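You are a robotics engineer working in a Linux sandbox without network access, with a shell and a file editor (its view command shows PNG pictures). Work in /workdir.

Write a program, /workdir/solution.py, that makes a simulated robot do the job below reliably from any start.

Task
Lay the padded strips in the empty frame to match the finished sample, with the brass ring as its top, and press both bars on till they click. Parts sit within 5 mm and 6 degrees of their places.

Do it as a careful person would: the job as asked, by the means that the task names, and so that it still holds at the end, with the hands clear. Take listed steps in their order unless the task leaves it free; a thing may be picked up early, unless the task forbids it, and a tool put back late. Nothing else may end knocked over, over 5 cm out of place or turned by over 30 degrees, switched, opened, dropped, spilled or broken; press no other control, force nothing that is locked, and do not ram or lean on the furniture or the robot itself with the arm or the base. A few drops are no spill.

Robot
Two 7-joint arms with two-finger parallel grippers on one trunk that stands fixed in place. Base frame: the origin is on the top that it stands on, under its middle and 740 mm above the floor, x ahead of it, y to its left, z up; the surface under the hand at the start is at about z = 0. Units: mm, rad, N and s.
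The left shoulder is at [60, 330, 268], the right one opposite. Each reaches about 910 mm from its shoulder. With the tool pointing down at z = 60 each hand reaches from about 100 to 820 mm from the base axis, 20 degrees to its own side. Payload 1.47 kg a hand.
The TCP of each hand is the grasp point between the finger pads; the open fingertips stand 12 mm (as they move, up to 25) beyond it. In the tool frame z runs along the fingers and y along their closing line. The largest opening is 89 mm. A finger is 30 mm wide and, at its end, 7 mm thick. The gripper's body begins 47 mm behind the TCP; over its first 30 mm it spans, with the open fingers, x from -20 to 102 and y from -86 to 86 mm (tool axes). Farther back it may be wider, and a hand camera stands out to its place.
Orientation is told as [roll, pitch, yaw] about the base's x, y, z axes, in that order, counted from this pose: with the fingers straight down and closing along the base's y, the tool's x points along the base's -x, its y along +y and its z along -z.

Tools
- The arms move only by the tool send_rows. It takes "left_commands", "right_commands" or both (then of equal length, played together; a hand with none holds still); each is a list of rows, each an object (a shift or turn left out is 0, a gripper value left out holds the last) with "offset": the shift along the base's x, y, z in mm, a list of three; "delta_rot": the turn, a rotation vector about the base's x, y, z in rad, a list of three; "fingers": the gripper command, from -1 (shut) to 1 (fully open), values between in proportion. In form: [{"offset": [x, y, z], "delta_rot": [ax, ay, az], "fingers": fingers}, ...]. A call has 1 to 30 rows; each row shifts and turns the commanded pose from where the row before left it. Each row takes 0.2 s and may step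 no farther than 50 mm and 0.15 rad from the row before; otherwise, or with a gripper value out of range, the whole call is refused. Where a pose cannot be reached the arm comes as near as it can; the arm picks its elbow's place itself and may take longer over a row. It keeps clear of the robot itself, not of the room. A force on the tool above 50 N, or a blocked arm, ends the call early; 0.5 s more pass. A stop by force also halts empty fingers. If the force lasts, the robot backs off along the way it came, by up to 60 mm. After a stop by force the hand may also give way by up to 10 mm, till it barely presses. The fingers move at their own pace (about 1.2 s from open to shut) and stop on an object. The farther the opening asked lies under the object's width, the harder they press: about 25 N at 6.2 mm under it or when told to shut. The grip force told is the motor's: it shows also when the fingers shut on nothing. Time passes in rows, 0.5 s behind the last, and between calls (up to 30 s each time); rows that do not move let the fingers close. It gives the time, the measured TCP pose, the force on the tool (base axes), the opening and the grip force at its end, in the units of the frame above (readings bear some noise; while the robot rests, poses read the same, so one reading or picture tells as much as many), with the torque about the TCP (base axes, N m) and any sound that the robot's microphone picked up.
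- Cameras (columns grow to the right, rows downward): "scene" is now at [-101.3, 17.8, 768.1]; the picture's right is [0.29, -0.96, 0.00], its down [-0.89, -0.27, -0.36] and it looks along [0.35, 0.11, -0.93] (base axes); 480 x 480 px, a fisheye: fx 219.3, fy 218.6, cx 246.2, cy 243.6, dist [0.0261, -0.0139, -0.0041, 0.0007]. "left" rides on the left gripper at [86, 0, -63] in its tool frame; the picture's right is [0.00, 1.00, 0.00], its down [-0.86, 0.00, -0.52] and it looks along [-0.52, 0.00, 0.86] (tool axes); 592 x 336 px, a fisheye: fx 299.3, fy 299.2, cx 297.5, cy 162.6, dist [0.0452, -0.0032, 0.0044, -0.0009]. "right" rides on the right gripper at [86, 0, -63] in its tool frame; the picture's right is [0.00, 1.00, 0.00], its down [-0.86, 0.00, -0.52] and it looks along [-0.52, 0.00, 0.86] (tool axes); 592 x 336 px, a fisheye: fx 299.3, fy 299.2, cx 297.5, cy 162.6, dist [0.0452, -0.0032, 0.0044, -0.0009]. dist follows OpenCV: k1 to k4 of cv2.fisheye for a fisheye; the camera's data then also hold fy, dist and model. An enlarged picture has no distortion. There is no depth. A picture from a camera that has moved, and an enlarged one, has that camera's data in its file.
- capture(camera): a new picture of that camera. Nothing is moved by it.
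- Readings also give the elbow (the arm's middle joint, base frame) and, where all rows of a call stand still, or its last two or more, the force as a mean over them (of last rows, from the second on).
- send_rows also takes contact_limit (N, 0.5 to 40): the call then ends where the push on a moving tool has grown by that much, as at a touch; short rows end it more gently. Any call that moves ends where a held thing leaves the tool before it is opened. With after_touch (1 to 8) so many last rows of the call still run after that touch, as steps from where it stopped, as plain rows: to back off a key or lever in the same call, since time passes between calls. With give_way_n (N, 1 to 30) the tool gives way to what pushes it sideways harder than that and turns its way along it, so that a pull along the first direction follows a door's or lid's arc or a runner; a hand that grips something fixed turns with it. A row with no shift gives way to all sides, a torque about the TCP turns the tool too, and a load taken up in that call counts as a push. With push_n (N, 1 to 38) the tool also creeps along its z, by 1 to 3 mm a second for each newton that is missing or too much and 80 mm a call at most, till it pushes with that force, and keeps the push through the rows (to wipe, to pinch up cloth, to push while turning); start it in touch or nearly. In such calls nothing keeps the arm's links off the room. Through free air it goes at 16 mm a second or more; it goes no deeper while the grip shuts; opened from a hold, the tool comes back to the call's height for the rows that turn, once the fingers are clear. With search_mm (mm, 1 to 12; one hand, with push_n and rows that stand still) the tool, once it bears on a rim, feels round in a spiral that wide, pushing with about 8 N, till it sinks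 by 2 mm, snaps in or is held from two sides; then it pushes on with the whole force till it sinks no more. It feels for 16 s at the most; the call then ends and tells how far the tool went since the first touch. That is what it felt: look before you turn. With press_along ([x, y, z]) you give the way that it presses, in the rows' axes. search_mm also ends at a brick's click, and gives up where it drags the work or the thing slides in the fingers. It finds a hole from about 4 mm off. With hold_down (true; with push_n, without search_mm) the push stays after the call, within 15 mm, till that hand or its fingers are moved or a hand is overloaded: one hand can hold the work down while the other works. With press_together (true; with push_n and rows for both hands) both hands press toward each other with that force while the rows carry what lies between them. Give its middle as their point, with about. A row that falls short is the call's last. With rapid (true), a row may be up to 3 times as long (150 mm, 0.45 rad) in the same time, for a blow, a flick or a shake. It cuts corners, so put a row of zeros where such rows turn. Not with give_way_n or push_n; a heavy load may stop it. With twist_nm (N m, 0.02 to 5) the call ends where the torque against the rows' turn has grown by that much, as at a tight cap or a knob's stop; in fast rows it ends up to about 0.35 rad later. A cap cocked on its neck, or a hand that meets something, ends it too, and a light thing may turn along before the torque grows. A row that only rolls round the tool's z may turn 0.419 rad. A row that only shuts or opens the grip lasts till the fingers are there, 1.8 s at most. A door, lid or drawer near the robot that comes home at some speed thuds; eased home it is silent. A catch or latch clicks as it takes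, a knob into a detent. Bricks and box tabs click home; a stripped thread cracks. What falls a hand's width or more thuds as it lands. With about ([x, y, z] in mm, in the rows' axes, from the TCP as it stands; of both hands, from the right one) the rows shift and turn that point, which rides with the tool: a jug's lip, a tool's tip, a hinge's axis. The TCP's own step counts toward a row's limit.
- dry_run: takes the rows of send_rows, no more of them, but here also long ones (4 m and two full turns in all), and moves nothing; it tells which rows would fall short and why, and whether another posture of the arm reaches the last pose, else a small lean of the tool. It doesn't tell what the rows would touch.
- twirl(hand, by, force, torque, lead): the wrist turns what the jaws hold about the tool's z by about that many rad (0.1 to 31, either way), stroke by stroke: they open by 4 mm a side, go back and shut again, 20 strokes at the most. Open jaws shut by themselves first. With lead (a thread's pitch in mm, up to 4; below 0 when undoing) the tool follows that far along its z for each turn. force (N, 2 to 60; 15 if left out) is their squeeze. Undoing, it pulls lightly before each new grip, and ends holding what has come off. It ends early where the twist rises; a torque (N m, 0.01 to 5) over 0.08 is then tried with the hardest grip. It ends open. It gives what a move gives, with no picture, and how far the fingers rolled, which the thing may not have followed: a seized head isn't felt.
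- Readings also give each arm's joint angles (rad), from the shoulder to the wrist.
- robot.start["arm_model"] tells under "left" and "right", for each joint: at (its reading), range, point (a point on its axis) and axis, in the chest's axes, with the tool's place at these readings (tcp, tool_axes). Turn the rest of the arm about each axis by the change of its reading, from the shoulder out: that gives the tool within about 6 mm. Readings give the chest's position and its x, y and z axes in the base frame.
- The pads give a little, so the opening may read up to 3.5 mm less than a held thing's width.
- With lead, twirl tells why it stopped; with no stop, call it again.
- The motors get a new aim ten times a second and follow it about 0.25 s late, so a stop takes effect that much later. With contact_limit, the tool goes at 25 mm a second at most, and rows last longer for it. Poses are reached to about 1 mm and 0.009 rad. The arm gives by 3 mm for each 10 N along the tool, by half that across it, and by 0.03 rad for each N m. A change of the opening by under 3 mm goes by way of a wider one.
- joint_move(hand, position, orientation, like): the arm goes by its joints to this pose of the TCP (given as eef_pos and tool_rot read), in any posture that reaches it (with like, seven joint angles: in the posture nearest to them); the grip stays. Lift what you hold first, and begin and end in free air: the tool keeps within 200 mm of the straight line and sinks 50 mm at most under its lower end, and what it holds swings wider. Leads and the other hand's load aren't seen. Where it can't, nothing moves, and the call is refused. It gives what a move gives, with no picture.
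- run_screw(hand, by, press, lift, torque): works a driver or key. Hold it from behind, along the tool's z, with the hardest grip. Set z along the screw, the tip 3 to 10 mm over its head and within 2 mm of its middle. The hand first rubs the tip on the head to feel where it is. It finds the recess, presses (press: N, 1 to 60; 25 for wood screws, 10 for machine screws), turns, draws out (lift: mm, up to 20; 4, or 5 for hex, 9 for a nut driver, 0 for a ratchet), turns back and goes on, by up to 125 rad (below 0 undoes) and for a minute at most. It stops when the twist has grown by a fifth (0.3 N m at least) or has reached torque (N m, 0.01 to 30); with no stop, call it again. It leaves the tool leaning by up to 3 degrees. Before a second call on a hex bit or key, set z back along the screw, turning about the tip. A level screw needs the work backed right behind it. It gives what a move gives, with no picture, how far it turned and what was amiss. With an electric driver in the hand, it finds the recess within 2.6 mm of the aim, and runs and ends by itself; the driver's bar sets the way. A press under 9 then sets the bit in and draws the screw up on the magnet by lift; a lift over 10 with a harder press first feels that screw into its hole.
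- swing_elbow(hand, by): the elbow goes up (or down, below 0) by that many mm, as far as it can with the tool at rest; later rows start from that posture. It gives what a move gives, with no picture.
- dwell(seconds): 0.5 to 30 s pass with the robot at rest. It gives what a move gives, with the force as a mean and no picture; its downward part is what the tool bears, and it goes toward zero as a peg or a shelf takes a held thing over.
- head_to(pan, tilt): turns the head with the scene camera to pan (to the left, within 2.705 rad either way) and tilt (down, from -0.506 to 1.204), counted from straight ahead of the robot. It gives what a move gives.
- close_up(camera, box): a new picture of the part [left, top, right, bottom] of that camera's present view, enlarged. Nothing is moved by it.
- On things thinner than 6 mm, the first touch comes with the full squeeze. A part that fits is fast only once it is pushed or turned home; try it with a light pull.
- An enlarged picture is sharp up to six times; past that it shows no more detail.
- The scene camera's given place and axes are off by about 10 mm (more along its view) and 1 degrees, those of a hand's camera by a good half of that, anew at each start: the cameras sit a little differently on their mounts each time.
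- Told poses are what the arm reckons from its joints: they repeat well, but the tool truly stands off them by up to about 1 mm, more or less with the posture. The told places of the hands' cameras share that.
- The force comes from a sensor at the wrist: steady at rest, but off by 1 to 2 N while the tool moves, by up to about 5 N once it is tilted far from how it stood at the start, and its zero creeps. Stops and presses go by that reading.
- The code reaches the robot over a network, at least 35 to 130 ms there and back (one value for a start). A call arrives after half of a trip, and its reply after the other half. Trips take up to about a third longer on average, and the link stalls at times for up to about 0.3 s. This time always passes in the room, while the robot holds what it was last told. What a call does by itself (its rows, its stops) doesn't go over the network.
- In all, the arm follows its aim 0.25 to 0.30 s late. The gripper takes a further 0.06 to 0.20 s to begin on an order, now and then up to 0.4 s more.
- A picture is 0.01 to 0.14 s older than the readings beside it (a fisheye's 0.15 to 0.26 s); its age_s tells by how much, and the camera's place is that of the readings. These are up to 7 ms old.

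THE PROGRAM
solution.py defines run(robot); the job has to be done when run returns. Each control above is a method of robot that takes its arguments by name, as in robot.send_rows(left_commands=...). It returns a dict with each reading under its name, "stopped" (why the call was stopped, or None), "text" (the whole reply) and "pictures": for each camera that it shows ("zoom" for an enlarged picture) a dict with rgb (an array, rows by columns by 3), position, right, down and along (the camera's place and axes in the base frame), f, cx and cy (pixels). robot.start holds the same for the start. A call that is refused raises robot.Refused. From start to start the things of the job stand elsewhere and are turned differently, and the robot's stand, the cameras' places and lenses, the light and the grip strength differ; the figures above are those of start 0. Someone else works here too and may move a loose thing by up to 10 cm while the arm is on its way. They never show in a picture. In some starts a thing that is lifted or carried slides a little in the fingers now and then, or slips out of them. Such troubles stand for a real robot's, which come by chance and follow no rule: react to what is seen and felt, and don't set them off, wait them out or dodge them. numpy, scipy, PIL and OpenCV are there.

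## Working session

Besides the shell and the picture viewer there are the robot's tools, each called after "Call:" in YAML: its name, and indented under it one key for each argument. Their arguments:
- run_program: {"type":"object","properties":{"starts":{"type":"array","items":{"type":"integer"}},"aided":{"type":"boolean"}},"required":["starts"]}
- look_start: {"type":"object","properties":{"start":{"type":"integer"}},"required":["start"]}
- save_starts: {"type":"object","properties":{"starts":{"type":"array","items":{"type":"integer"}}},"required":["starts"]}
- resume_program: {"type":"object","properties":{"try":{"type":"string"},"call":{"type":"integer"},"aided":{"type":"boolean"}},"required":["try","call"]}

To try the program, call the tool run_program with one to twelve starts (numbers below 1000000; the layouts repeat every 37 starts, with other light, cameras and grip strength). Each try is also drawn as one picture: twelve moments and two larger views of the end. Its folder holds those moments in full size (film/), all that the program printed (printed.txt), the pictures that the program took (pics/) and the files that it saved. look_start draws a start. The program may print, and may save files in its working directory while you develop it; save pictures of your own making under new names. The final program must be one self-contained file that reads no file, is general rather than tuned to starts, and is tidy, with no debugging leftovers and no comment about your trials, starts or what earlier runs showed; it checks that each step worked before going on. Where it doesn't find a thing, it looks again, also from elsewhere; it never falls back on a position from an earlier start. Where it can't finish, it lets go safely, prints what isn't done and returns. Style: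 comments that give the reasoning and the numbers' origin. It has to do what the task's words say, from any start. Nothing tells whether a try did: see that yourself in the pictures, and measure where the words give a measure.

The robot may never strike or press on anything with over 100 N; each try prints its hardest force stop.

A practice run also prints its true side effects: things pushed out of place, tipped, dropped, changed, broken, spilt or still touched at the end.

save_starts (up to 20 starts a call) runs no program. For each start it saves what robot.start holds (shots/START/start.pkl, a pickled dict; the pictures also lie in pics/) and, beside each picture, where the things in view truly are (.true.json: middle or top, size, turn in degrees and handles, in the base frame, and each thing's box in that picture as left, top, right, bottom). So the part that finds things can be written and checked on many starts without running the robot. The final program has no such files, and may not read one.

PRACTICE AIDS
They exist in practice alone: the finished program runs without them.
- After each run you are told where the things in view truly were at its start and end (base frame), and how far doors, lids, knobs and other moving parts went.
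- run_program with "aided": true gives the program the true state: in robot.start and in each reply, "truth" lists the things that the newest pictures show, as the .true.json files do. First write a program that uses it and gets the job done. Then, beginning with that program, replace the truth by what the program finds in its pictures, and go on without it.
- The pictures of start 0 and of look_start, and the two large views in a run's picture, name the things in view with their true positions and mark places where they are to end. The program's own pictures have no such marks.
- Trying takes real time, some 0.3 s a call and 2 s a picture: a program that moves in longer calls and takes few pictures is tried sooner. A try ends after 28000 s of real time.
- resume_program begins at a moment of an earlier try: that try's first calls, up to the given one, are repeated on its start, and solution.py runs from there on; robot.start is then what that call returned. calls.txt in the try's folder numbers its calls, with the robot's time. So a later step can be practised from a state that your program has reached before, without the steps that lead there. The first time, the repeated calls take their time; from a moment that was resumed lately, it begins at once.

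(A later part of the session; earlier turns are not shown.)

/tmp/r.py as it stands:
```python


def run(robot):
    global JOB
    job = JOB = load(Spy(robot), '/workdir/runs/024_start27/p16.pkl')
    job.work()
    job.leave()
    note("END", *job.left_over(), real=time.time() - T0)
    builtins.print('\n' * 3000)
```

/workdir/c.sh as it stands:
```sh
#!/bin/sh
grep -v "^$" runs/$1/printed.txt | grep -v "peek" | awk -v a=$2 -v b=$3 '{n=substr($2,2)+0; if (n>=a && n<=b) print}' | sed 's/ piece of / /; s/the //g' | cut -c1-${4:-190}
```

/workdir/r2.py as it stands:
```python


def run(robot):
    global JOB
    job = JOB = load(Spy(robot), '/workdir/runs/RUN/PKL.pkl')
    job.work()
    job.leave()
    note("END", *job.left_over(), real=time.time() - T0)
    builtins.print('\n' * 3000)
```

View /workdir/runs/038_start81/film.png

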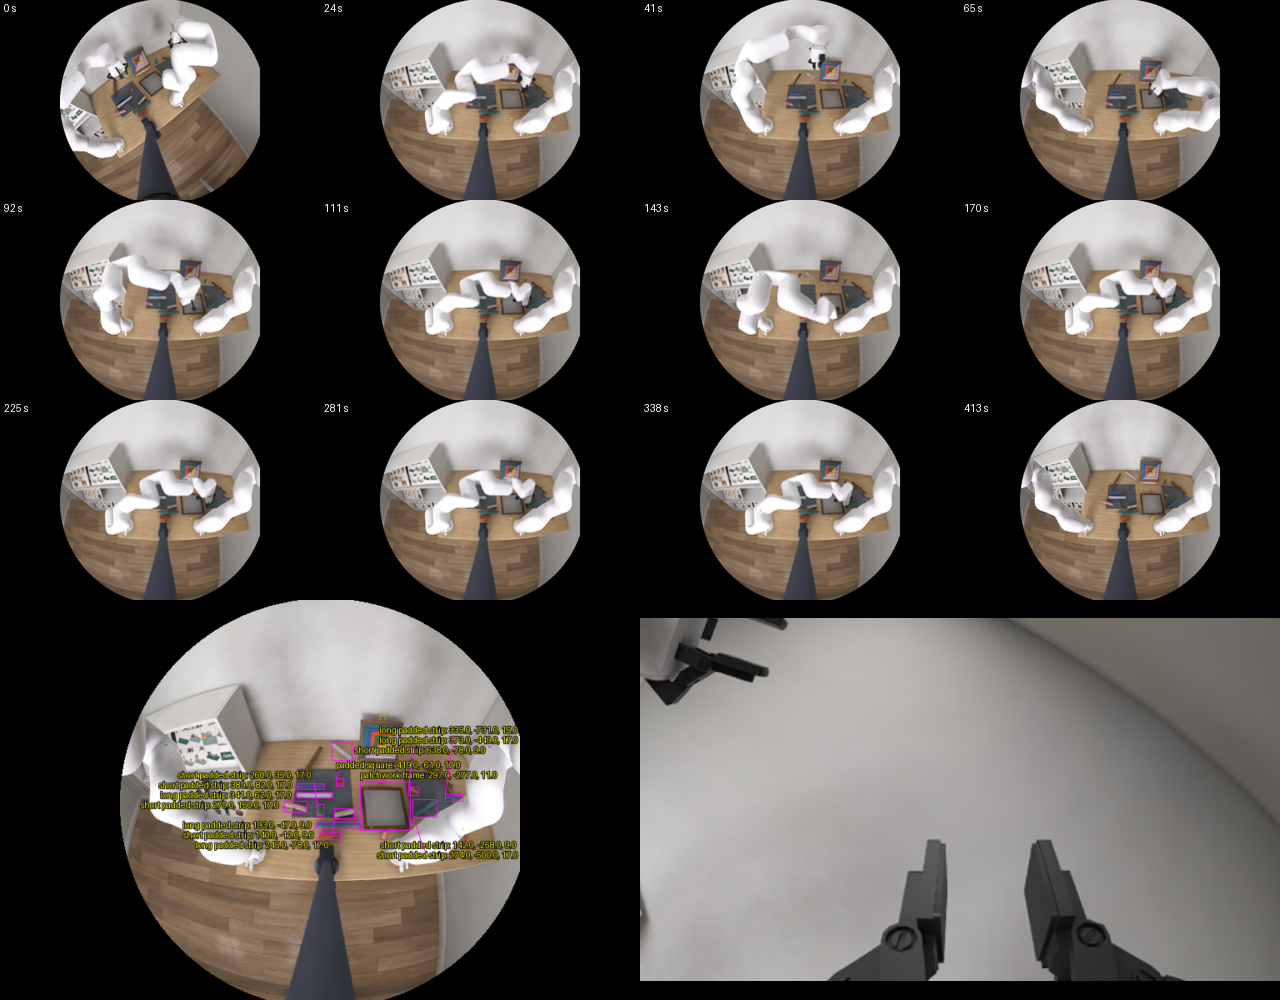

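```bash
cd /workdir; grep -h "calibrated" runs/03[5-8]*/printed.txt | cut -c10-140 | awk '{print $2,$3,$9,$10,$11,$12,$13,$14,$15,$16}' | head -40; ./c.sh 038_start104 215 330 200 | grep -v "    way \| look \|locate"
```

```text
right <362.1 -3.1 -1.4 -0.3 -0.5 0.7] tip=-0.12  
left <362.2 -0.3 4.5 0.3 0.6 -1.8] tip=0.08  
right <350.8 6.6 -1 1 1.2 -0.3] tip=0.38  
left <351.3 0.3 -7.5 0.4 -0.3 -0.8] tip=0.08  
right <351.7 2.4 4.6 -1.2 0.4 -1.3] tip=0.28  
left <351.4 7.4 -9.2 0.2 0.2 0.4] tip=-0.52  
right <352.5 -0.9 2.4 -1 0.5 -1.1] tip=0.08  
left <352.1 9.7 5.1 -0.1 0.3 -0.2] tip=0.18  
left <354.0 -0.1 -7.3 -0.9 -0.1 1.3] tip=-0.52  
right <290.7 -2.2 4.4 0.2 -0.3 0.3] tip=0.58  
left <359.3 5.9 -10.1 -1.1 0.7 0.1] tip=-0.02  
right <359.1 5.3 -9.3 0.5 -0.3 0.9] tip=-0.22  
right <351.6 2.3 4.3 -1.2 -0.1 -0.2] tip=0.18  
left <351.3 6.6 -9.6 -0.1 0.3 0.7] tip=-0.32  
right <352.3 -0.9 2.5 -1 -0.1 -0.6] tip=-0.02  
left <351.9 9.2 5 -0.3 0.1 -0.6] tip=-0.12  
left <350.1 1 -1.6 -0.9 -0.3 0.1] tip=-0.12  
right <350.3 1.1 -11.7 -0.5 1 -0.2] tip=-0.22  
left <365.5 3.4 3.7 -1.4 -0.3 -0.6] tip=0.38  
right <366.3 0.7 5 -0.7 -0.1 1.4] tip=0.08  
left <357.7 -6.3 3 -0.3 0.3 -0.3] tip=-0.62  
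right <358.4 1.7 -2.3 -0.1 -0.8 1.1] tip=0.68  
left <350.3 3.3 7.2 -0.2 0.7 -0.6] tip=0.08  
right <351.0 -2.2 -4 0.2 0.2 -0.2] tip=0.18  
left <341.2 -1.4 -4.7 -0.3 -0.7 -0] tip=0.18  
right <340.8 -0.4 -4.6 -0.3 0.1 -0.2] tip=0.18  
right <356.4 -1.1 -16.4 0.4 0.3 0.6] tip=0.28  
left <356.1 -1.5 -6.3 0.1 -0.6 0.8] tip=0.28  
left <339.0 2.8 -4.7 -0.9 1.1 -0.7] tip=-0.02  
right <338.2 0.9 -20.9 1 -0 -0.7] tip=-0.12  
right <301.6 -4.3 -0.9 -0.8 1.2 0.2] tip=0.08  
left <301.0 -7.1 -12.2 -0.5 -0.7 0.4] tip=-0.02  
 298 #218 press 3.00 high=0.10 force=[-0.1 -0.1 0.8]
 299 #219 saved 5 real=493.24
 316 #229 fit yellow 52 mm <204.4 -316.2 9.0|0.000 0.000 1.483> q=0.95 L=51.90 o=0.88 e=[1 1] truth=None
 317 #231     send_rows ["left hand out of reach, approached as far as arm can: row 10 (row 10: arm would meet robot's body; short by 4.0 mm and 0.0 rad)"]
 320 #231 TROUBLE fingers didn't get down beside yellow 52 mm
 338 #241 fit yellow 52 mm <204.5 -317.2 9.0|-0.000 -0.000 1.485> q=0.95 L=51.05 o=0.93 e=[1 1] truth=None
 340 #243     send_rows ["left hand out of reach, approached as far as arm can: row 10 (row 10: arm would meet robot's body; short by 4.0 mm and 0.0 rad)"]
 342 #243 TROUBLE fingers didn't get down beside yellow 52 mm
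 353 #251 fit yellow 52 mm <204.4 -316.6 9.0|0.000 -0.000 1.480> q=0.95 L=51.23 o=0.88 e=[1 1] truth=None
 355 #253     send_rows ["left hand out of reach, approached as far as arm can: row 10 (row 10: arm would meet robot's body; short by 4.0 mm and 0.0 rad)"]
 358 #253 TROUBLE fingers didn't get down beside yellow 52 mm
 370 #262 fit yellow 52 mm <204.4 -316.8 9.0|0.000 0.000 1.478> q=0.94 L=51.25 o=0.85 e=[1 1] truth=None
 370 #262 push left <208.5 -272.0 33.6|0.000 0.000 1.478> way=[-3.6 -38.8 0] cost=-35.00
 394 #276 fit yellow 52 mm <201.2 -351.5 9.0|0.000 0.000 1.481> q=0.96 L=51.91 o=0.85 e=[1 1] truth=None
 396 #278     send_rows ["left hand out of reach, approached as far as arm can: row 10 (row 10: arm would meet robot's body; short by 4.0 mm and 0.0 rad)"]
 398 #278 TROUBLE fingers didn't get down beside yellow 52 mm
 416 #288 fit yellow 52 mm <201.2 -352.4 9.0|-0.000 0.000 1.478> q=0.95 L=52.68 o=0.88 e=[1 1] truth=None
 417 #290     send_rows ["left hand out of reach, approached as far as arm can: row 10 (row 10: arm would meet robot's body; short by 4.0 mm and 0.0 rad)"]
 420 #290 TROUBLE fingers didn't get down beside yellow 52 mm
 429 #298 fit yellow 52 mm <201.1 -352.3 9.0|0.000 0.000 1.474> q=0.95 L=51.77 o=0.91 e=[1 1] truth=None
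 431 #300     send_rows ["left hand out of reach, approached as far as arm can: row 10 (row 10: arm would meet robot's body; short by 4.0 mm and 0.0 rad)"]
 433 #300 TROUBLE fingers didn't get down beside yellow 52 mm
 444 #308 fit yellow 52 mm <201.3 -351.4 9.0|0.000 0.000 1.476> q=0.95 L=52.15 o=0.88 e=[1 1] truth=None
 444 #308 push left <205.6 -306.6 33.6|0.000 0.000 1.476> way=[-3.7 -38.8 0] cost=-34.67
 471 #323 fit yellow 52 mm <198.1 -386.7 9.0|-0.000 0.000 1.474> q=0.95 L=51.40 o=0.84 e=[1 1] truth=None
 481 #328 grip right <197.2 -400.2 33.0|-0.007 -0.599 1.477> want=[196.7 -400.8 33.2] width=19.60 direct=False skew=False
 483 #329 set down [590 -360 1.6] <590.0 -373.5 33.0|0.000 -0.600 1.571> way=0
```

```bash
cd /workdir && ls && wc -l src/*.py && cat build.sh final.sh res.sh ed.py
```

```text
__pycache__
b0.py
b1.py
b2.py
b3.py
b4.py
bars.pkl
bm.py
build.sh
c.sh
cases.pkl
dev.py
e1.py
e2.py
e3.py
e4.py
e5.py
e6.py
e7.py
e8.py
e9.py
ed.py
f1.py
f2.py
f3.py
f4.py
f5.py
f6.py
f7.py
f8.py
f9.py
faces.pkl
fake.py
final.sh
geo.py
h1.py
hover.pkl
j1.py
j2.py
j3.py
j4.py
j5.py
j6.py
j7.py
lg.sh
lib.py
mk.py
n1.py
n10.py
n2.pkl
n2.py
n3.py
n4.pkl
n4.py
n5.py
n6.py
n7.py
n8.pkl
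n8.py
n9.py
off.py
pics
pn.py
r1.py
r2.py
r3.py
res.sh
runs
sh.py
shots
solution.py
src
src_v1
src_v2
src_v3
src_v4
src_v5
start0
t1.py
t10.py
t11.py
t12.py
t13.py
t14.py
t15.py
t16.py
t17.py
t18.py
t19.py
t2.py
t20.py
t21.py
t22.py
t3.py
t4.py
t5.py
t6.py
t7.py
t8.py
t9.py
t_arm.py
t_chart.py
t_col.py
t_col2.py
t_frame.py
t_keys.py
t_mask.py
tst.py
u1.py
u2.py
v
x1.py
x2.py
x3.py
x4.py
x5.py
x6.py
x7.py
x8.py
x9.py
xp.py
   231 src/a_base.py
   354 src/b_arm.py
   518 src/c_see.py
   287 src/d_chart.py
  1102 src/e_job.py
    12 src/f_run.py
    86 src/z_debug.py
  2590 total
#!/bin/sh
cat src/[a-y]_*.py src/z_debug.py > lib.py
cat lib.py "$1" > solution.py
#!/bin/sh
cat src/[a-y]_*.py | grep -v '^\s*\(note\|dump\|peek\|save\)(' > ${1:-solution.py}
python3 -m py_compile ${1:-solution.py}
#!/bin/sh
# res.sh run pNN [stop-after-count]  -> builds a resume program and prints the call number
sed "s/RUN/$1/; s/PKL/$2/" r2.py > /tmp/r.py
[ -n "$3" ] && sed -i "s/^    job.work()/    job.parts[$3:] = []\n    job.work()/" /tmp/r.py
./build.sh /tmp/r.py
python3 -c "import pickle; print('call', pickle.load(open('runs/$1/$2.pkl','rb'))['call'])"

def sub(path,pairs):
    path='/workdir/src/'+path
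    s=open(path).read()
    for a,b in pairs:
        assert s.count(a)==1,(path,a,s.count(a))
        s=s.replace(a,b)
    open(path,'w').write(s)
def between(path,a,b,new):
    path='/workdir/src/'+path
    s=open(path).read(); i=s.index(a); j=s.index(b,i+1) if b else len(s)
    open(path,'w').write(s[:i]+new+s[j:])
```

```bash
cd /workdir && cat src/a_base.py src/b_arm.py
```

```text
"""Lays a log-cabin patchwork of padded strips in a frame and presses its two bars on.

Units are mm, rad, N and s; places are in the robot's base frame unless a name says otherwise.

The frame has about a millimetre of play, while the arm stops up to a millimetre off its aim.
So no strip is aimed straight into its slot: each is held by its top edge, lowered a little
off its place, slid against what already lies there, and only then let go.
"""
import copy
import itertools
from dataclasses import dataclass, replace

import cv2
import numpy as np
from scipy.ndimage import gaussian_filter
from scipy.optimize import linear_sum_assignment, minimize
from scipy.sparse.csgraph import dijkstra
from scipy.spatial.transform import Rotation
from scipy.stats import theilslopes

X, Y, Z = np.eye(3)
HANDS = ("left", "right")

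# The tool's axes with the fingers straight down and no turn, as the task defines them.
DOWN = np.diag([-1.0, 1.0, -1.0])


class Trouble(Exception):
    """A step didn't work; the caller looks again and tries another way."""


class Refusal(Trouble):
    """The robot refused a call, so nothing has moved."""


# A picture that shows next to nothing can also leave a fit without anything to go by.
FAILURES = (Trouble, ValueError, IndexError, cv2.error)


# ---------------------------------------------------------------------------- geometry

def turn(axis, angle):
    """The rotation matrix about a unit axis."""
    return cv2.Rodrigues(np.asarray(axis, float) * angle)[0]


def rotvec(R):
    return Rotation.from_matrix(R).as_rotvec()


def unit(v):
    return v / np.linalg.norm(v, axis=-1, keepdims=True)


def wrap(angle):
    return (angle + np.pi) % (2 * np.pi) - np.pi


class Pose:
    """A place p and axes R (as columns)."""

    def __init__(self, p=(0, 0, 0), R=None):
        self.p = np.array(p, float)
        self.R = np.eye(3) if R is None else np.array(R, float)

    @staticmethod
    def flat(x, y, z, yaw):
        return Pose((x, y, z), turn(Z, yaw))

    def __matmul__(self, other):
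        return Pose(self(other.p), self.R @ other.R)

    def __call__(self, points):
        return np.asarray(points, float) @ self.R.T + self.p

    def inv(self):
        return Pose(-self.R.T @ self.p, self.R.T)

    def shifted(self, by):
        return Pose(self.p + by, self.R)

    def nudged(self, six):
        """Shifted along and turned about its own axes."""
        return self @ Pose(six[:3], turn(six[3:], 1.0))

    @property
    def yaw(self):
        return np.arctan2(self.R[1, 0], self.R[0, 0])

    def level(self):
        """At the same place with z straight up; x runs as before, or as y did if x stood upright."""
        along = self.R[:, int(abs(self.R[2, 0]) > 0.7)]
        return Pose.flat(*self.p, np.arctan2(along[1], along[0]))


def box_points(low, high, count=2):
    """A grid through a box; with count 2, its corners."""
    return np.array(list(itertools.product(*np.linspace(low, high, count).T)))


# Directions all round, which stand for a ball's surface.
BALL = unit(box_points((-1, -1, -1), (1, 1, 1), 4))
# The same for the eighth of a ball that rounds a corner.
ROUNDING = unit(np.vstack([np.eye(3), [(1, 1, 1)], *itertools.permutations((0.87, 0.5, 0))]))


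def box_distance(points, low, high):
    """Signed distance of points from a box that lies along their axes."""
    d = np.maximum(np.subtract(low, points), np.subtract(points, high))
    return np.linalg.norm(np.maximum(d, 0), axis=-1) + np.minimum(d.max(-1), 0)


def skin(low, high, radius, count=900):
    """Points all over a rounded box, their normals, and the area that each stands for."""
    size, points, areas = high - low, [], []
    # They are crowded on and toward the ends, as only those tell the place along the box.
    shares, crowding = (4, 1, 1) / size, 0.6 * (size[0] > 60)
    for axis, side in itertools.product(range(3), (0, 1)):
        k = np.arange(int(count * shares[axis] / shares.sum() / 2))
        # Steps of the golden ratio spread any number of points evenly.
        p = np.insert(np.stack([(k + 0.5) / len(k), (k * 0.618034 + 0.3) % 1], 1), axis, side, 1)
        t, pull = np.pi * (2 * p[:, 0] - 1), crowding * (axis > 0)
        p[:, 0] += pull * np.sin(t) / (2 * np.pi)
        points.append(low + p * size)
        areas.append(size.prod() / size[axis] / len(k) * (1 + pull * np.cos(t)))
    points = np.vstack(points)
    core = np.clip(points, low + radius, high - radius)
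    normals = unit(points - core)
    areas = np.concatenate(areas) * radius ** 2 / ((points - core) ** 2).sum(1)
    return [a.astype(np.float32) for a in (core + radius * normals, normals, areas)]


def solve(residuals, x, spread, rounds=3, noise=0.5):
    """Gauss-Newton from x that heeds little what lies far out (Cauchy weights).

    Each unknown is believed to lie within its spread of zero. Errors along an edge go
    together, so all the points count only as much as 40 independent ones would.
    """
    x, spread = np.array(x, float), np.asarray(spread, float)
    for _ in range(rounds):
        r = residuals(x)
        J = np.stack([(residuals(x + step) - r) / 1e-3 for step in np.diag(spread * 1e-3)], 1)
        scale = max(noise, np.median(np.abs(r))) * 2
        w = 40 / len(r) / noise ** 2 / (1 + (r / scale) ** 2)
        x -= spread * np.linalg.solve(J.T * w @ J + np.eye(len(x)), J.T * w @ r + x / spread)
    return x


# ---------------------------------------------------------------------------- the parts

# Sizes measured on the parts; heights count from the table.
WIDE, HIGH, SQUARE = 20.0, 18.0, 32.0   # a strip's width and height; the middle patch's side
PLATE, INSET = 1.5, 2.0                 # its backing's thickness, and how far that stands back
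FLOOR, RAIL, TRAY = 6.0, 14.0, 8.0      # the frame's felt, the top of its rails, a tray's top
INNER, OUTER = 96.5, 112.2              # half the frame's width inside and outside its rails
RING = 126.0                            # from the frame's middle to the ring's
PEG_ALONG, PEG_ACROSS = 82.0, 104.5     # the four pegs, on the ring's rail and the one opposite
PEG = 8.0                               # how far they stand up from the rails
BAR = (225.0, 26.0, 18.0)               # a bar's length, its cap's width, its height
STEM, CAP = 14.4, 6.0                   # the width of a bar's stem and its cap's thickness
CLUTTER = 36.0                          # nothing loose on the table stands higher


class Part:
    """A strip or a bar. Its own x runs along it, its z toward its padded face or cap."""

    def __init__(self, colour, size, slot):
        self.colour, self.size, self.slot = colour, np.array(size, float), slot
        self.half = self.size / 2
        self.is_bar, self.is_square = colour == "brown", bool(size[0] == size[1])
        self.pose = None       # where it was last seen
        self.done = self.clicked = False
        self.mirages = []      # places where a closer look showed something else or nothing
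        self.eyes = []         # where the hands' cameras have looked at it from
        self.searched = 1.0    # for each place, the chance that a search there has missed it
        self.failed = []       # grasps that the arm didn't get into
        self.doubted = []      # places where the views of it disagreed, or the fingers found nothing
        self.put = []          # where it has been put down; if that is needed again, not there
        self.misfits = 0       # how often it didn't go into its place
        self.pushes = 0        # how often it was found lying almost in its place
        self.doubts = 0        # how often a look at it wasn't believed; each makes the next milder
        self.misgrips = 0      # how often in a row the fingers found another width than they should
        self.fell = False      # it may lie any way up
        self.felt = None       # the width that a grip found instead of the one expected
        self.facing = np.zeros(2)   # where its face should look, if it was tipped onto its side
        # Each is a rounded body on a plain foot: the cap on the stem, the pad on the backing.
        x, y, z = self.half
        if self.is_bar:
            self.waist, radius, foot = z - CAP, 1.5, (x - 1, STEM / 2)
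        else:
            self.waist, radius, foot = PLATE - z, 3.0, (x - INSET, y - INSET)
        self.foot = box_points((-foot[0], -foot[1], -z), (*foot, self.waist))
        core = box_points((radius - x, radius - y, self.waist + radius), self.half - radius)
        signs = box_points((-1, -1, -1), (1, 1, 1))
        self.body = (core[:, None] + radius * signs[:, None] * ROUNDING).reshape(-1, 3)
        # The turns about its length in which it can rest; a bar's side leans on cap and stem.
        side = np.pi / 2 - self.is_bar * np.arctan2(y - foot[1], 2 * z - CAP + radius / 2)
        self.rolls = [turn(X, angle) for angle in (0, side, -side, np.pi)]
        self.skin = skin(Z * PLATE * (not self.is_bar) - self.half, self.half, radius)

    def __str__(self):
        return "a bar" if self.is_bar else f"the {self.colour} piece of {self.size[0]:.0f} mm"

    def below(self, R):
        """How far its lowest point lies under its middle when its axes are R."""
        return -(np.vstack([self.body, self.foot]) @ R[2]).min()

    def resting(self, x, y, R, ground):
        """Its pose with the axes R when it rests on the ground."""
        return Pose((x, y, ground + self.below(R)), R)

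    def width(self, R):
        """What the fingers span: its sides or, if those are up and down, its face and backing."""
        if np.abs(R[2]).argmax() < 2:
            return self.size[2]
        return STEM if self.is_bar and R[2, 2] < 0 else self.size[1]

    def footprint(self):
        """A level pose where it lies, and half its extent along those axes."""
        level = self.pose.level()
        return level, np.abs(level.R.T @ self.pose.R) @ self.half


def kind(part):
    """White and cream pass into each other with the light; their lengths tell them apart."""
    return "white" if part.colour == "cream" else part.colour


def upright(pose):
    return pose.R[2, 2] > 0.75


# ---------------------------------------------------------------------------- the arms

# Straight up, an arm is out of the other's way and hides little from the scene camera.
PARKED = np.array([0.8, -0.1, 0.0, 0.6, 0.0, 0.5, 0.0])

# The links as chains of balls, read off pictures of the arm standing straight up:
# the joint that carries it, from, to (from the shoulder, y toward the other arm) and radius.
LINKS = [(1, (0, 0, 0), (0, 10, 0), 55), (2, (0, 75, 0), (0, 60, 100), 52),
         (2, (0, 60, 100), (0, 0, 170), 50), (3, (0, 0, 170), (52, 0, 293), 52),
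         (4, (52, -70, 293), (-25, -65, 320), 48), (4, (-25, -65, 320), (-25, -30, 430), 46),
         (4, (-25, -30, 430), (-25, 0, 500), 46), (5, (-25, 0, 500), (-25, -10, 635), 45),
         (5, (-25, -10, 635), (-25, -50, 635), 45), (6, (-25, 0, 635), (-101, 0, 635), 45),
         (6, (-101, 0, 635), (-101, 0, 740), 42)]


def chain(a, b, radius):
    """Balls (x, y, z, radius) along a line, no farther apart than their radius."""
    count = int(np.linalg.norm(np.subtract(b, a)) / radius) + 2
    return np.linspace((*a, radius), (*b, radius), count)


# The scene camera's pole, with its foot and the bracket above that.
POLE = np.vstack([chain((0, 0, 5), (0, 0, 30), 48), chain((0, 0, 60), (0, 0, 100), 30),
                  chain((-50, 0, 102), (45, 0, 102), 26), chain((0, 0, 120), (-130, 0, 760), 22)])


NO_LOAD = np.zeros((0, 4))
CAMERA = np.array([86.0, 0, -63])   # a hand camera's place in the tool's axes


def fingertip(opening):
    """How far the tips stand beyond the TCP: each finger swings on a link of 55 mm."""
    return np.sqrt(55 ** 2 - ((opening - 18) / 2) ** 2) - 30.04


def straight_down(tool):
    """The tool's axes if it pointed straight down with its fingers closing the same way."""
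    return turn(Z, np.arctan2(-tool.R[0, 1], tool.R[1, 1])) @ DOWN


def hand_balls(opening):
    """The gripper with its camera as balls in the tool's axes."""
    tip, y = fingertip(opening), opening / 2
    balls = [(0, 0, -75, 35), (0, 0, -110, 40), (88, 0, -68, 18), (55, 0, -85, 20),
             (-38, 0, -90, 20)]
    for s in (1, -1):
        balls += [(x, s * (y + 3.5), tip - 3.5, 3.5) for x in (-11.5, 0, 11.5)]
        balls += [(x, s * (y + 7), tip - 24, 7) for x in (-8, 8)]
        balls += [(0, s * (y + 14), tip - 45, 14), (0, s * (y + 26), -50, 16)]
    return np.array(balls, float)


def in_sight(tool, points):
    """Which points a hand's camera shows well: within its picture and short of the fingers."""
    x, y, z = np.moveaxis(tool.inv()(points) - CAMERA, -1, 0)
    return (-x > 0.03 * z) & (-x < 0.74 * z) & (np.abs(y) < 1.1 * z)


def ball_gaps(a, b):
    """For each set of balls in a, the least gap to any ball in b."""
    apart = np.sqrt(np.maximum((a[..., :3] ** 2).sum(-1)[..., None] + (b[:, :3] ** 2).sum(-1)
                               - 2 * a[..., :3] @ b[:, :3].T, 0))
    return (apart - a[..., 3:] - b[:, 3]).min((-1, -2))


def box_gaps(balls, boxes):
    """For each set of balls, the least gap to any of the boxes (pose, low, high)."""
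    gaps = [(box_distance(pose.inv()(balls[..., :3]), low, high) - balls[..., 3]).min(-1)
            for pose, low, high in boxes]
    return np.min(gaps + [np.full(balls.shape[:-2], 1e3)], 0)


class Arm:
    """One arm: what it can reach, what it would meet, and its moves."""

    def __init__(self, robot, hand, readings, furniture):
        self.robot, self.hand, self.readings, self.furniture = robot, hand, readings, furniture
        model = robot.start["arm_model"][hand]
        chest = Pose(robot.start["chest position"], np.array(robot.start["chest axes"]).T)
        self.limits = np.array(model["range"]).T
        self.points, self.axes = chest(model["point"]), unit(np.array(model["axis"]) @ chest.R.T)
        self.tcp = chest @ Pose(model["tcp"], np.array(model["tool_axes"]).T)
        # The model is told for the start's angles; move it to where all angles are zero.
        R, p = self.links(-np.array([model["at"]]))
        self.points = np.einsum("ijk,ik->ij", R[0, :7], self.points) + p[0, :7]
        self.axes = np.einsum("ijk,ik->ij", R[0, :7], self.axes)
        self.tcp = Pose(p[0, 7], R[0, 7]) @ self.tcp
        self.shoulder = self.points[0]
        inward = (1, -np.sign(self.shoulder[1]), 1)
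        chains = [chain(self.shoulder + np.multiply(a, inward),
                        self.shoulder + np.multiply(b, inward), r) for _, a, b, r in LINKS]
        self.link_balls = np.vstack(chains)
        self.link_of = np.concatenate([[link[0]] * len(c) for link, c in zip(LINKS, chains)])
        self.column = chain((*self.shoulder[:2], 45), self.shoulder, 50)
        self.foot = np.array([(*(self.shoulder * (1, 1, 0) + 50 * turn(Z, a) @ X), 14)
                              for a in np.arange(0, 2 * np.pi, np.pi / 8)])
        self.other = None
        self.mount = np.zeros(6)      # the correction of its camera's told place
        self.tip_error = 0.0          # how much farther its tips reach than the camera says
        self.load = NO_LOAD           # what it carries, as balls in the tool's axes
        self.clicks = 0               # how many the microphone has picked up during its moves
        self.aim = self.pose          # the pose last commanded; rows count from there

    @property
    def pose(self):
        R = Rotation.from_euler("xyz", self.readings[self.hand + "_tool_rot"]).as_matrix()
        return Pose(self.readings[self.hand + "_eef_pos"], R @ DOWN)

    @property
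    def q(self):
        return np.array(self.readings[self.hand + "_joint angles"])

    @property
    def opening(self):
        return float(np.clip(self.readings[self.hand + "_gripper_width"], 0, 89))

    @property
    def force(self):
        return np.array(self.readings[self.hand + "_ft_force"])

    @property
    def parked(self):
        return np.abs(self.q - PARKED)[:6].max() < 0.25

    def links(self, q):
        """How each link is turned and shifted from the zero posture, for many postures."""
        R, p = [np.tile(np.eye(3), (len(q), 1, 1))], [np.zeros((len(q), 3))]
        for point, axis, angle in zip(self.points, self.axes, q.T):
            K, angle = np.cross(np.eye(3), axis), angle[:, None, None]
            step = np.eye(3) + np.sin(angle) * K + (1 - np.cos(angle)) * (K @ K)
            p.append(p[-1] + np.einsum("nij,nj->ni", R[-1], point - step @ point))
            R.append(R[-1] @ step)
        return np.stack(R, 1), np.stack(p, 1)

    def tool_at(self, q):
        R, p = self.links(q[None])
        return Pose(p[0, 7], R[0, 7]) @ self.tcp

    def postures(self, poses):
        """Joint angles for each pose with the elbow upright, and whether they reach it well."""
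        goal_p, goal_R = np.array([t.p for t in poses]), np.array([t.R for t in poses])
        out = goal_p - 200 * goal_R[:, :, 2] - self.shoulder
        bearing = np.arctan2(out[:, 1], out[:, 0])
        yaw = np.arctan2(-goal_R[:, 0, 1], goal_R[:, 1, 1])
        q = np.tile([0, 0.3, 0, 1.8, 0, 1.0, 0], (len(poses), 1))
        q[:, 0], q[:, 6] = np.sign(self.axes[0, 2]) * np.array([bearing,
                                                                wrap(np.pi - yaw + bearing)])
        for _ in range(22):
            R, p = self.links(q)
            tcp = R[:, 7] @ self.tcp.p + p[:, 7]
            twist = np.cross(R[:, 7] @ self.tcp.R, goal_R, axis=1).sum(2) / 2
            error = np.hstack([(goal_p - tcp) / 300, twist])
            axes = np.einsum("nijk,ik->nij", R[:, :7], self.axes)
            levers = tcp[:, None] - np.einsum("nijk,ik->nij", R[:, :7], self.points) - p[:, :7]
            Jt = np.concatenate([np.cross(axes, levers) / 300, axes], 2)
            Jt[:, 2] = 0
            step = (Jt @ np.linalg.solve(Jt.transpose(0, 2, 1) @ Jt + 1e-3 * np.eye(6),
                                         error[..., None]))[..., 0]
            q += step / np.maximum(np.abs(step).max(1, keepdims=True) / 0.4, 1)
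        q[:, 6] = wrap(q[:, 6])
        # Close to a joint's end or with a straight arm, rows make the elbow swing far out.
        room = np.minimum(q - self.limits[0], self.limits[1] - q)
        return q, ((np.abs(error).max(1) < 1e-3) & (room.min(1) > 0.12) & (room[:, 6] > 0.2)
                   & (q[:, 3] > 0.62) & (np.abs(q[:, 4]) < 2))

    def balls(self, q, opening, load=None):
        """The balls of the links and those of the hand with its load, for many postures."""
        R, p = self.links(q)
        hand = np.vstack([hand_balls(opening), self.load if load is None else load])
        links = np.einsum("nijk,ik->nij", R[:, self.link_of], self.link_balls[:, :3])
        in_hand = self.tcp(hand[:, :3]) @ R[:, 7].transpose(0, 2, 1) + p[:, 7:]
        return [np.dstack([centres, np.tile(radii, (len(q), 1))]) for centres, radii in
                ((links + p[:, self.link_of], self.link_balls[:, 3]), (in_hand, hand[:, 3]))]

    def body(self, q=None):
        links, hand = self.balls((self.q if q is None else q)[None], self.opening)
        return np.vstack([self.foot, self.column, links[0], hand[0]])

    def clearance(self, q, opening, load=None):
        """The gap to the furniture and to the robot itself, with the other arm parked."""
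        links, hand = self.balls(q, opening, load)
        moving = np.concatenate([links, hand], 1)
        forearm = np.concatenate([links[:, self.link_of >= 5], hand], 1)
        # The controller keeps a hand up to 31 mm off the arms' columns, by how it is turned.
        column = np.minimum(ball_gaps(forearm, self.column), ball_gaps(moving, self.other.column))
        # The furniture is known from the scene camera only, to about 10 mm.
        return np.min([box_gaps(moving, self.furniture) - 10,
                       column - 31, ball_gaps(hand, self.foot),
                       ball_gaps(moving, np.vstack([POLE, self.other.body(PARKED)])) - 8,
                       (links[..., 2] - links[..., 3]).min(1) - CLUTTER], 0)

    def feasible(self, poses, opening, load=None):
        q, reached = self.postures(poses)
        gaps = np.full(len(q), -1e3)
        if reached.any():
            gaps[reached] = self.clearance(q[reached], opening, load)
        return q, gaps

    def call(self, control, **arguments):
        try:
            reply = getattr(self.robot, control)(**arguments)
        except self.robot.Refused as why:
            raise Refusal(f"{control} was refused: {why}") from None
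        self.readings.update(reply)
        self.clicks += any(line.startswith("heard") and ("snap" in line or "click" in line)
                           for line in reply["text"].splitlines())
        return reply

    def move(self, *poses, opening=None, step=30.0, **options):
        """In straight lines through the poses, step mm a row; the fingers move meanwhile."""
        rows, last = [], self.aim
        for pose in poses:
            shift, twist = pose.p - last.p, rotvec(pose.R @ last.R.T)
            count = int(max(np.linalg.norm(shift) / step, np.linalg.norm(twist) / 0.1)) + 1
            rows += [{"offset": (shift / count).tolist(), "delta_rot": (twist / count).tolist()}
                     for _ in range(count)]
            last = pose
        if opening is not None:
            rows[0]["fingers"] = opening / 44.5 - 1
        reply = self.call("send_rows", **{self.hand + "_commands": rows}, **options)
        strayed = np.linalg.norm(self.pose.p - last.p) > 4
        self.aim = self.pose if reply["stopped"] or strayed else last
        if not options and (reply["stopped"] or strayed):
            raise Trouble(f"the {self.hand} arm fell short: {reply['stopped']}")
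        return reply

    def feel(self, pose, newtons=4.0, step=4.0):
        """Slowly to the pose, stopping at a touch; tells whether it got there freely."""
        reply = self.move(pose, step=step, contact_limit=newtons)
        return not reply["stopped"] and np.linalg.norm(self.pose.p - pose.p) < 3

    def settle(self, pose, within=0.35):
        """The joints stick about a millimetre short of their aim, so it aims past by the miss."""
        rest = self.force
        for _ in range(3):
            shift, twist = pose.p - self.pose.p, rotvec(pose.R @ self.pose.R.T)
            if (max(np.abs(shift).max(), 80 * np.abs(twist).max()) < within
                    or np.linalg.norm(self.force - rest) > 5):
                break
            self.move(Pose(self.aim.p + shift, turn(twist, 1.0) @ self.aim.R))

    def grip(self, opening):
        self.call("send_rows", **{self.hand + "_commands": [{"fingers": opening / 44.5 - 1}]})

    def passable(self, a, b, margin):
        """Whether the joints can go straight from a to b, no nearer to things than at its ends."""
        q = np.linspace(a, b, int(np.abs(b - a).max() / 0.04) + 2)
        gaps, hand = self.clearance(q, self.opening), self.balls(q, self.opening)[1]
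        heights = (hand[..., 2] - hand[..., 3]).min(1)
        R, p = self.links(q)
        tcp = R[:, 7] @ self.tcp.p + p[:, 7]
        # The last two are joint_move's own bounds of 200 and 50 mm, with a margin.
        return (gaps.min() > min(margin, gaps[0], gaps[-1]) - 2
                and heights.min() > min(CLUTTER + 10, heights[0], heights[-1]) - 2
                and np.linalg.norm(tcp - np.linspace(tcp[0], tcp[-1], len(q)), axis=1).max() < 180
                and tcp[:, 2].min() > min(tcp[0, 2], tcp[-1, 2]) - 40)

    def stopovers(self, goal, many):
        """Postures above and beside the straight way to goal, to go round by."""
        straight, nodes = np.linspace(self.q, goal, 3 if many else 5), []
        for q in straight:
            out = (self.tool_at(q).p - self.shoulder) * (1, 1, 0)
            spots = [out, 380 * unit(out)]
            if many:
                # Drawn in or swung aside, a long part has room to turn clear of the easel.
                spots += [270 * unit(out)] + [0.85 * turn(Z, a) @ out for a in (0.3, -0.3)]
            found, reached = self.postures([
                Pose.flat(*(self.shoulder + spot)[:2], z, np.pi + np.arctan2(spot[1], spot[0]))
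                @ Pose(R=DOWN) for spot in spots for z in (125, 210, 360)])
            nodes += [(*posture[:6], wrist) for posture in found[reached]
                      for wrist in (straight[:, 6] if many else q[6:])]
        nodes = np.array([PARKED, *nodes])
        return nodes[self.clearance(nodes, self.opening) > 10]

    def route(self, goal, refused, many, margin):
        """The postures on the quickest free way to goal, or None; low ways are preferred."""
        if not refused and self.passable(self.q, goal, margin):
            return [goal]
        nodes = np.vstack([self.q, goal, self.stopovers(goal, many)])
        heights = np.array([self.tool_at(n).p[2] for n in nodes])
        # Seconds at 0.8 rad/s and one for each stop; a dropped part falls less from a low way.
        cost = np.abs(nodes[:, None] - nodes).max(-1) / 0.8 + 1 + heights / 200
        for leg in refused:
            cost[np.ix_(*(np.abs(nodes - end).max(1) < 0.15 for end in leg))] = np.inf
        checked = set()
        while True:
            total, before = dijkstra(cost, indices=0, return_predecessors=True)
            if np.isinf(total[1]):
                return None
            way = [1]
            while way[0]:
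                way.insert(0, before[way[0]])
            # A blocked way is most often blocked near its ends, so those legs are tried first.
            legs = list(zip(way, way[1:]))
            for leg in legs[-1:] + legs[:-1]:
                if leg not in checked and not self.passable(*nodes[list(leg)], margin):
                    cost[leg] = np.inf
                    break
                checked.add(leg)
            else:
                return list(nodes[way[1:]])

    def joint_move(self, q, pose=None):
        pose = pose or self.tool_at(q)
        rpy = Rotation.from_matrix(pose.R @ DOWN).as_euler("xyz")
        reply = self.call("joint_move", hand=self.hand, position=pose.p.tolist(),
                          orientation=rpy.tolist(), like=q.tolist())
        self.aim = self.pose if reply["stopped"] else pose
        if reply["stopped"]:
            raise Trouble(f"the {self.hand} arm was stopped: {reply['stopped']}")

    def go(self, goal, pose=None):
        """By a free way to the posture goal; round another way where a leg is refused."""
        refused = []
        while True:
            way = (self.route(goal, refused, False, 15) or self.route(goal, refused, True, 15)
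                   or self.route(goal, refused, True, 0))
            if way is None:
                raise Trouble(f"the {self.hand} arm finds no free way")
            try:
                for k, q in enumerate(way, 1):
                    self.joint_move(q, pose if k == len(way) else None)
                return
            except Refusal:
                refused.append((self.q, q))
                note("refused", self.pose, self.tool_at(q), q=self.q * 10, to=q * 10)
                if len(refused) == 3:
                    raise

    def park(self):
        if not self.parked:
            self.go(np.append(PARKED[:6], self.q[6] / 2))

    def travel(self, pose):
        """To the pose through free air, once the other arm is out of the way."""
        self.other.park()
        q, reached = self.postures([pose])
        if not reached[0]:
            raise Trouble(f"the {self.hand} arm can't reach {pose.p.round()}")
        self.go(q[0], pose)

    def look(self):
        """A picture from the hand, without what the fingers and the robot's own body hide."""
        # A picture is up to 0.26 s old, so the arm must have stood still for that long.
        self.call("dwell", seconds=0.5)
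        view = View(self.robot.capture(camera=self.hand)["pictures"][self.hand], self.mount)
        y, tip = self.opening / 2, fingertip(self.opening)
        for s, (x, thick, back) in itertools.product((1, -1), ((16, 9, -1), (16, 19, 16),
                                                               (18, 30, 36), (20, 45, 52))):
            view.block_box(self.pose, (-x, s * (y - 0.5), -45), (x, s * (y + thick), tip - back))
        body = np.vstack([POLE, self.foot, self.column, self.other.foot, self.other.column])
        view.block_balls(body[:, :3], body[:, 3])
        return view
```

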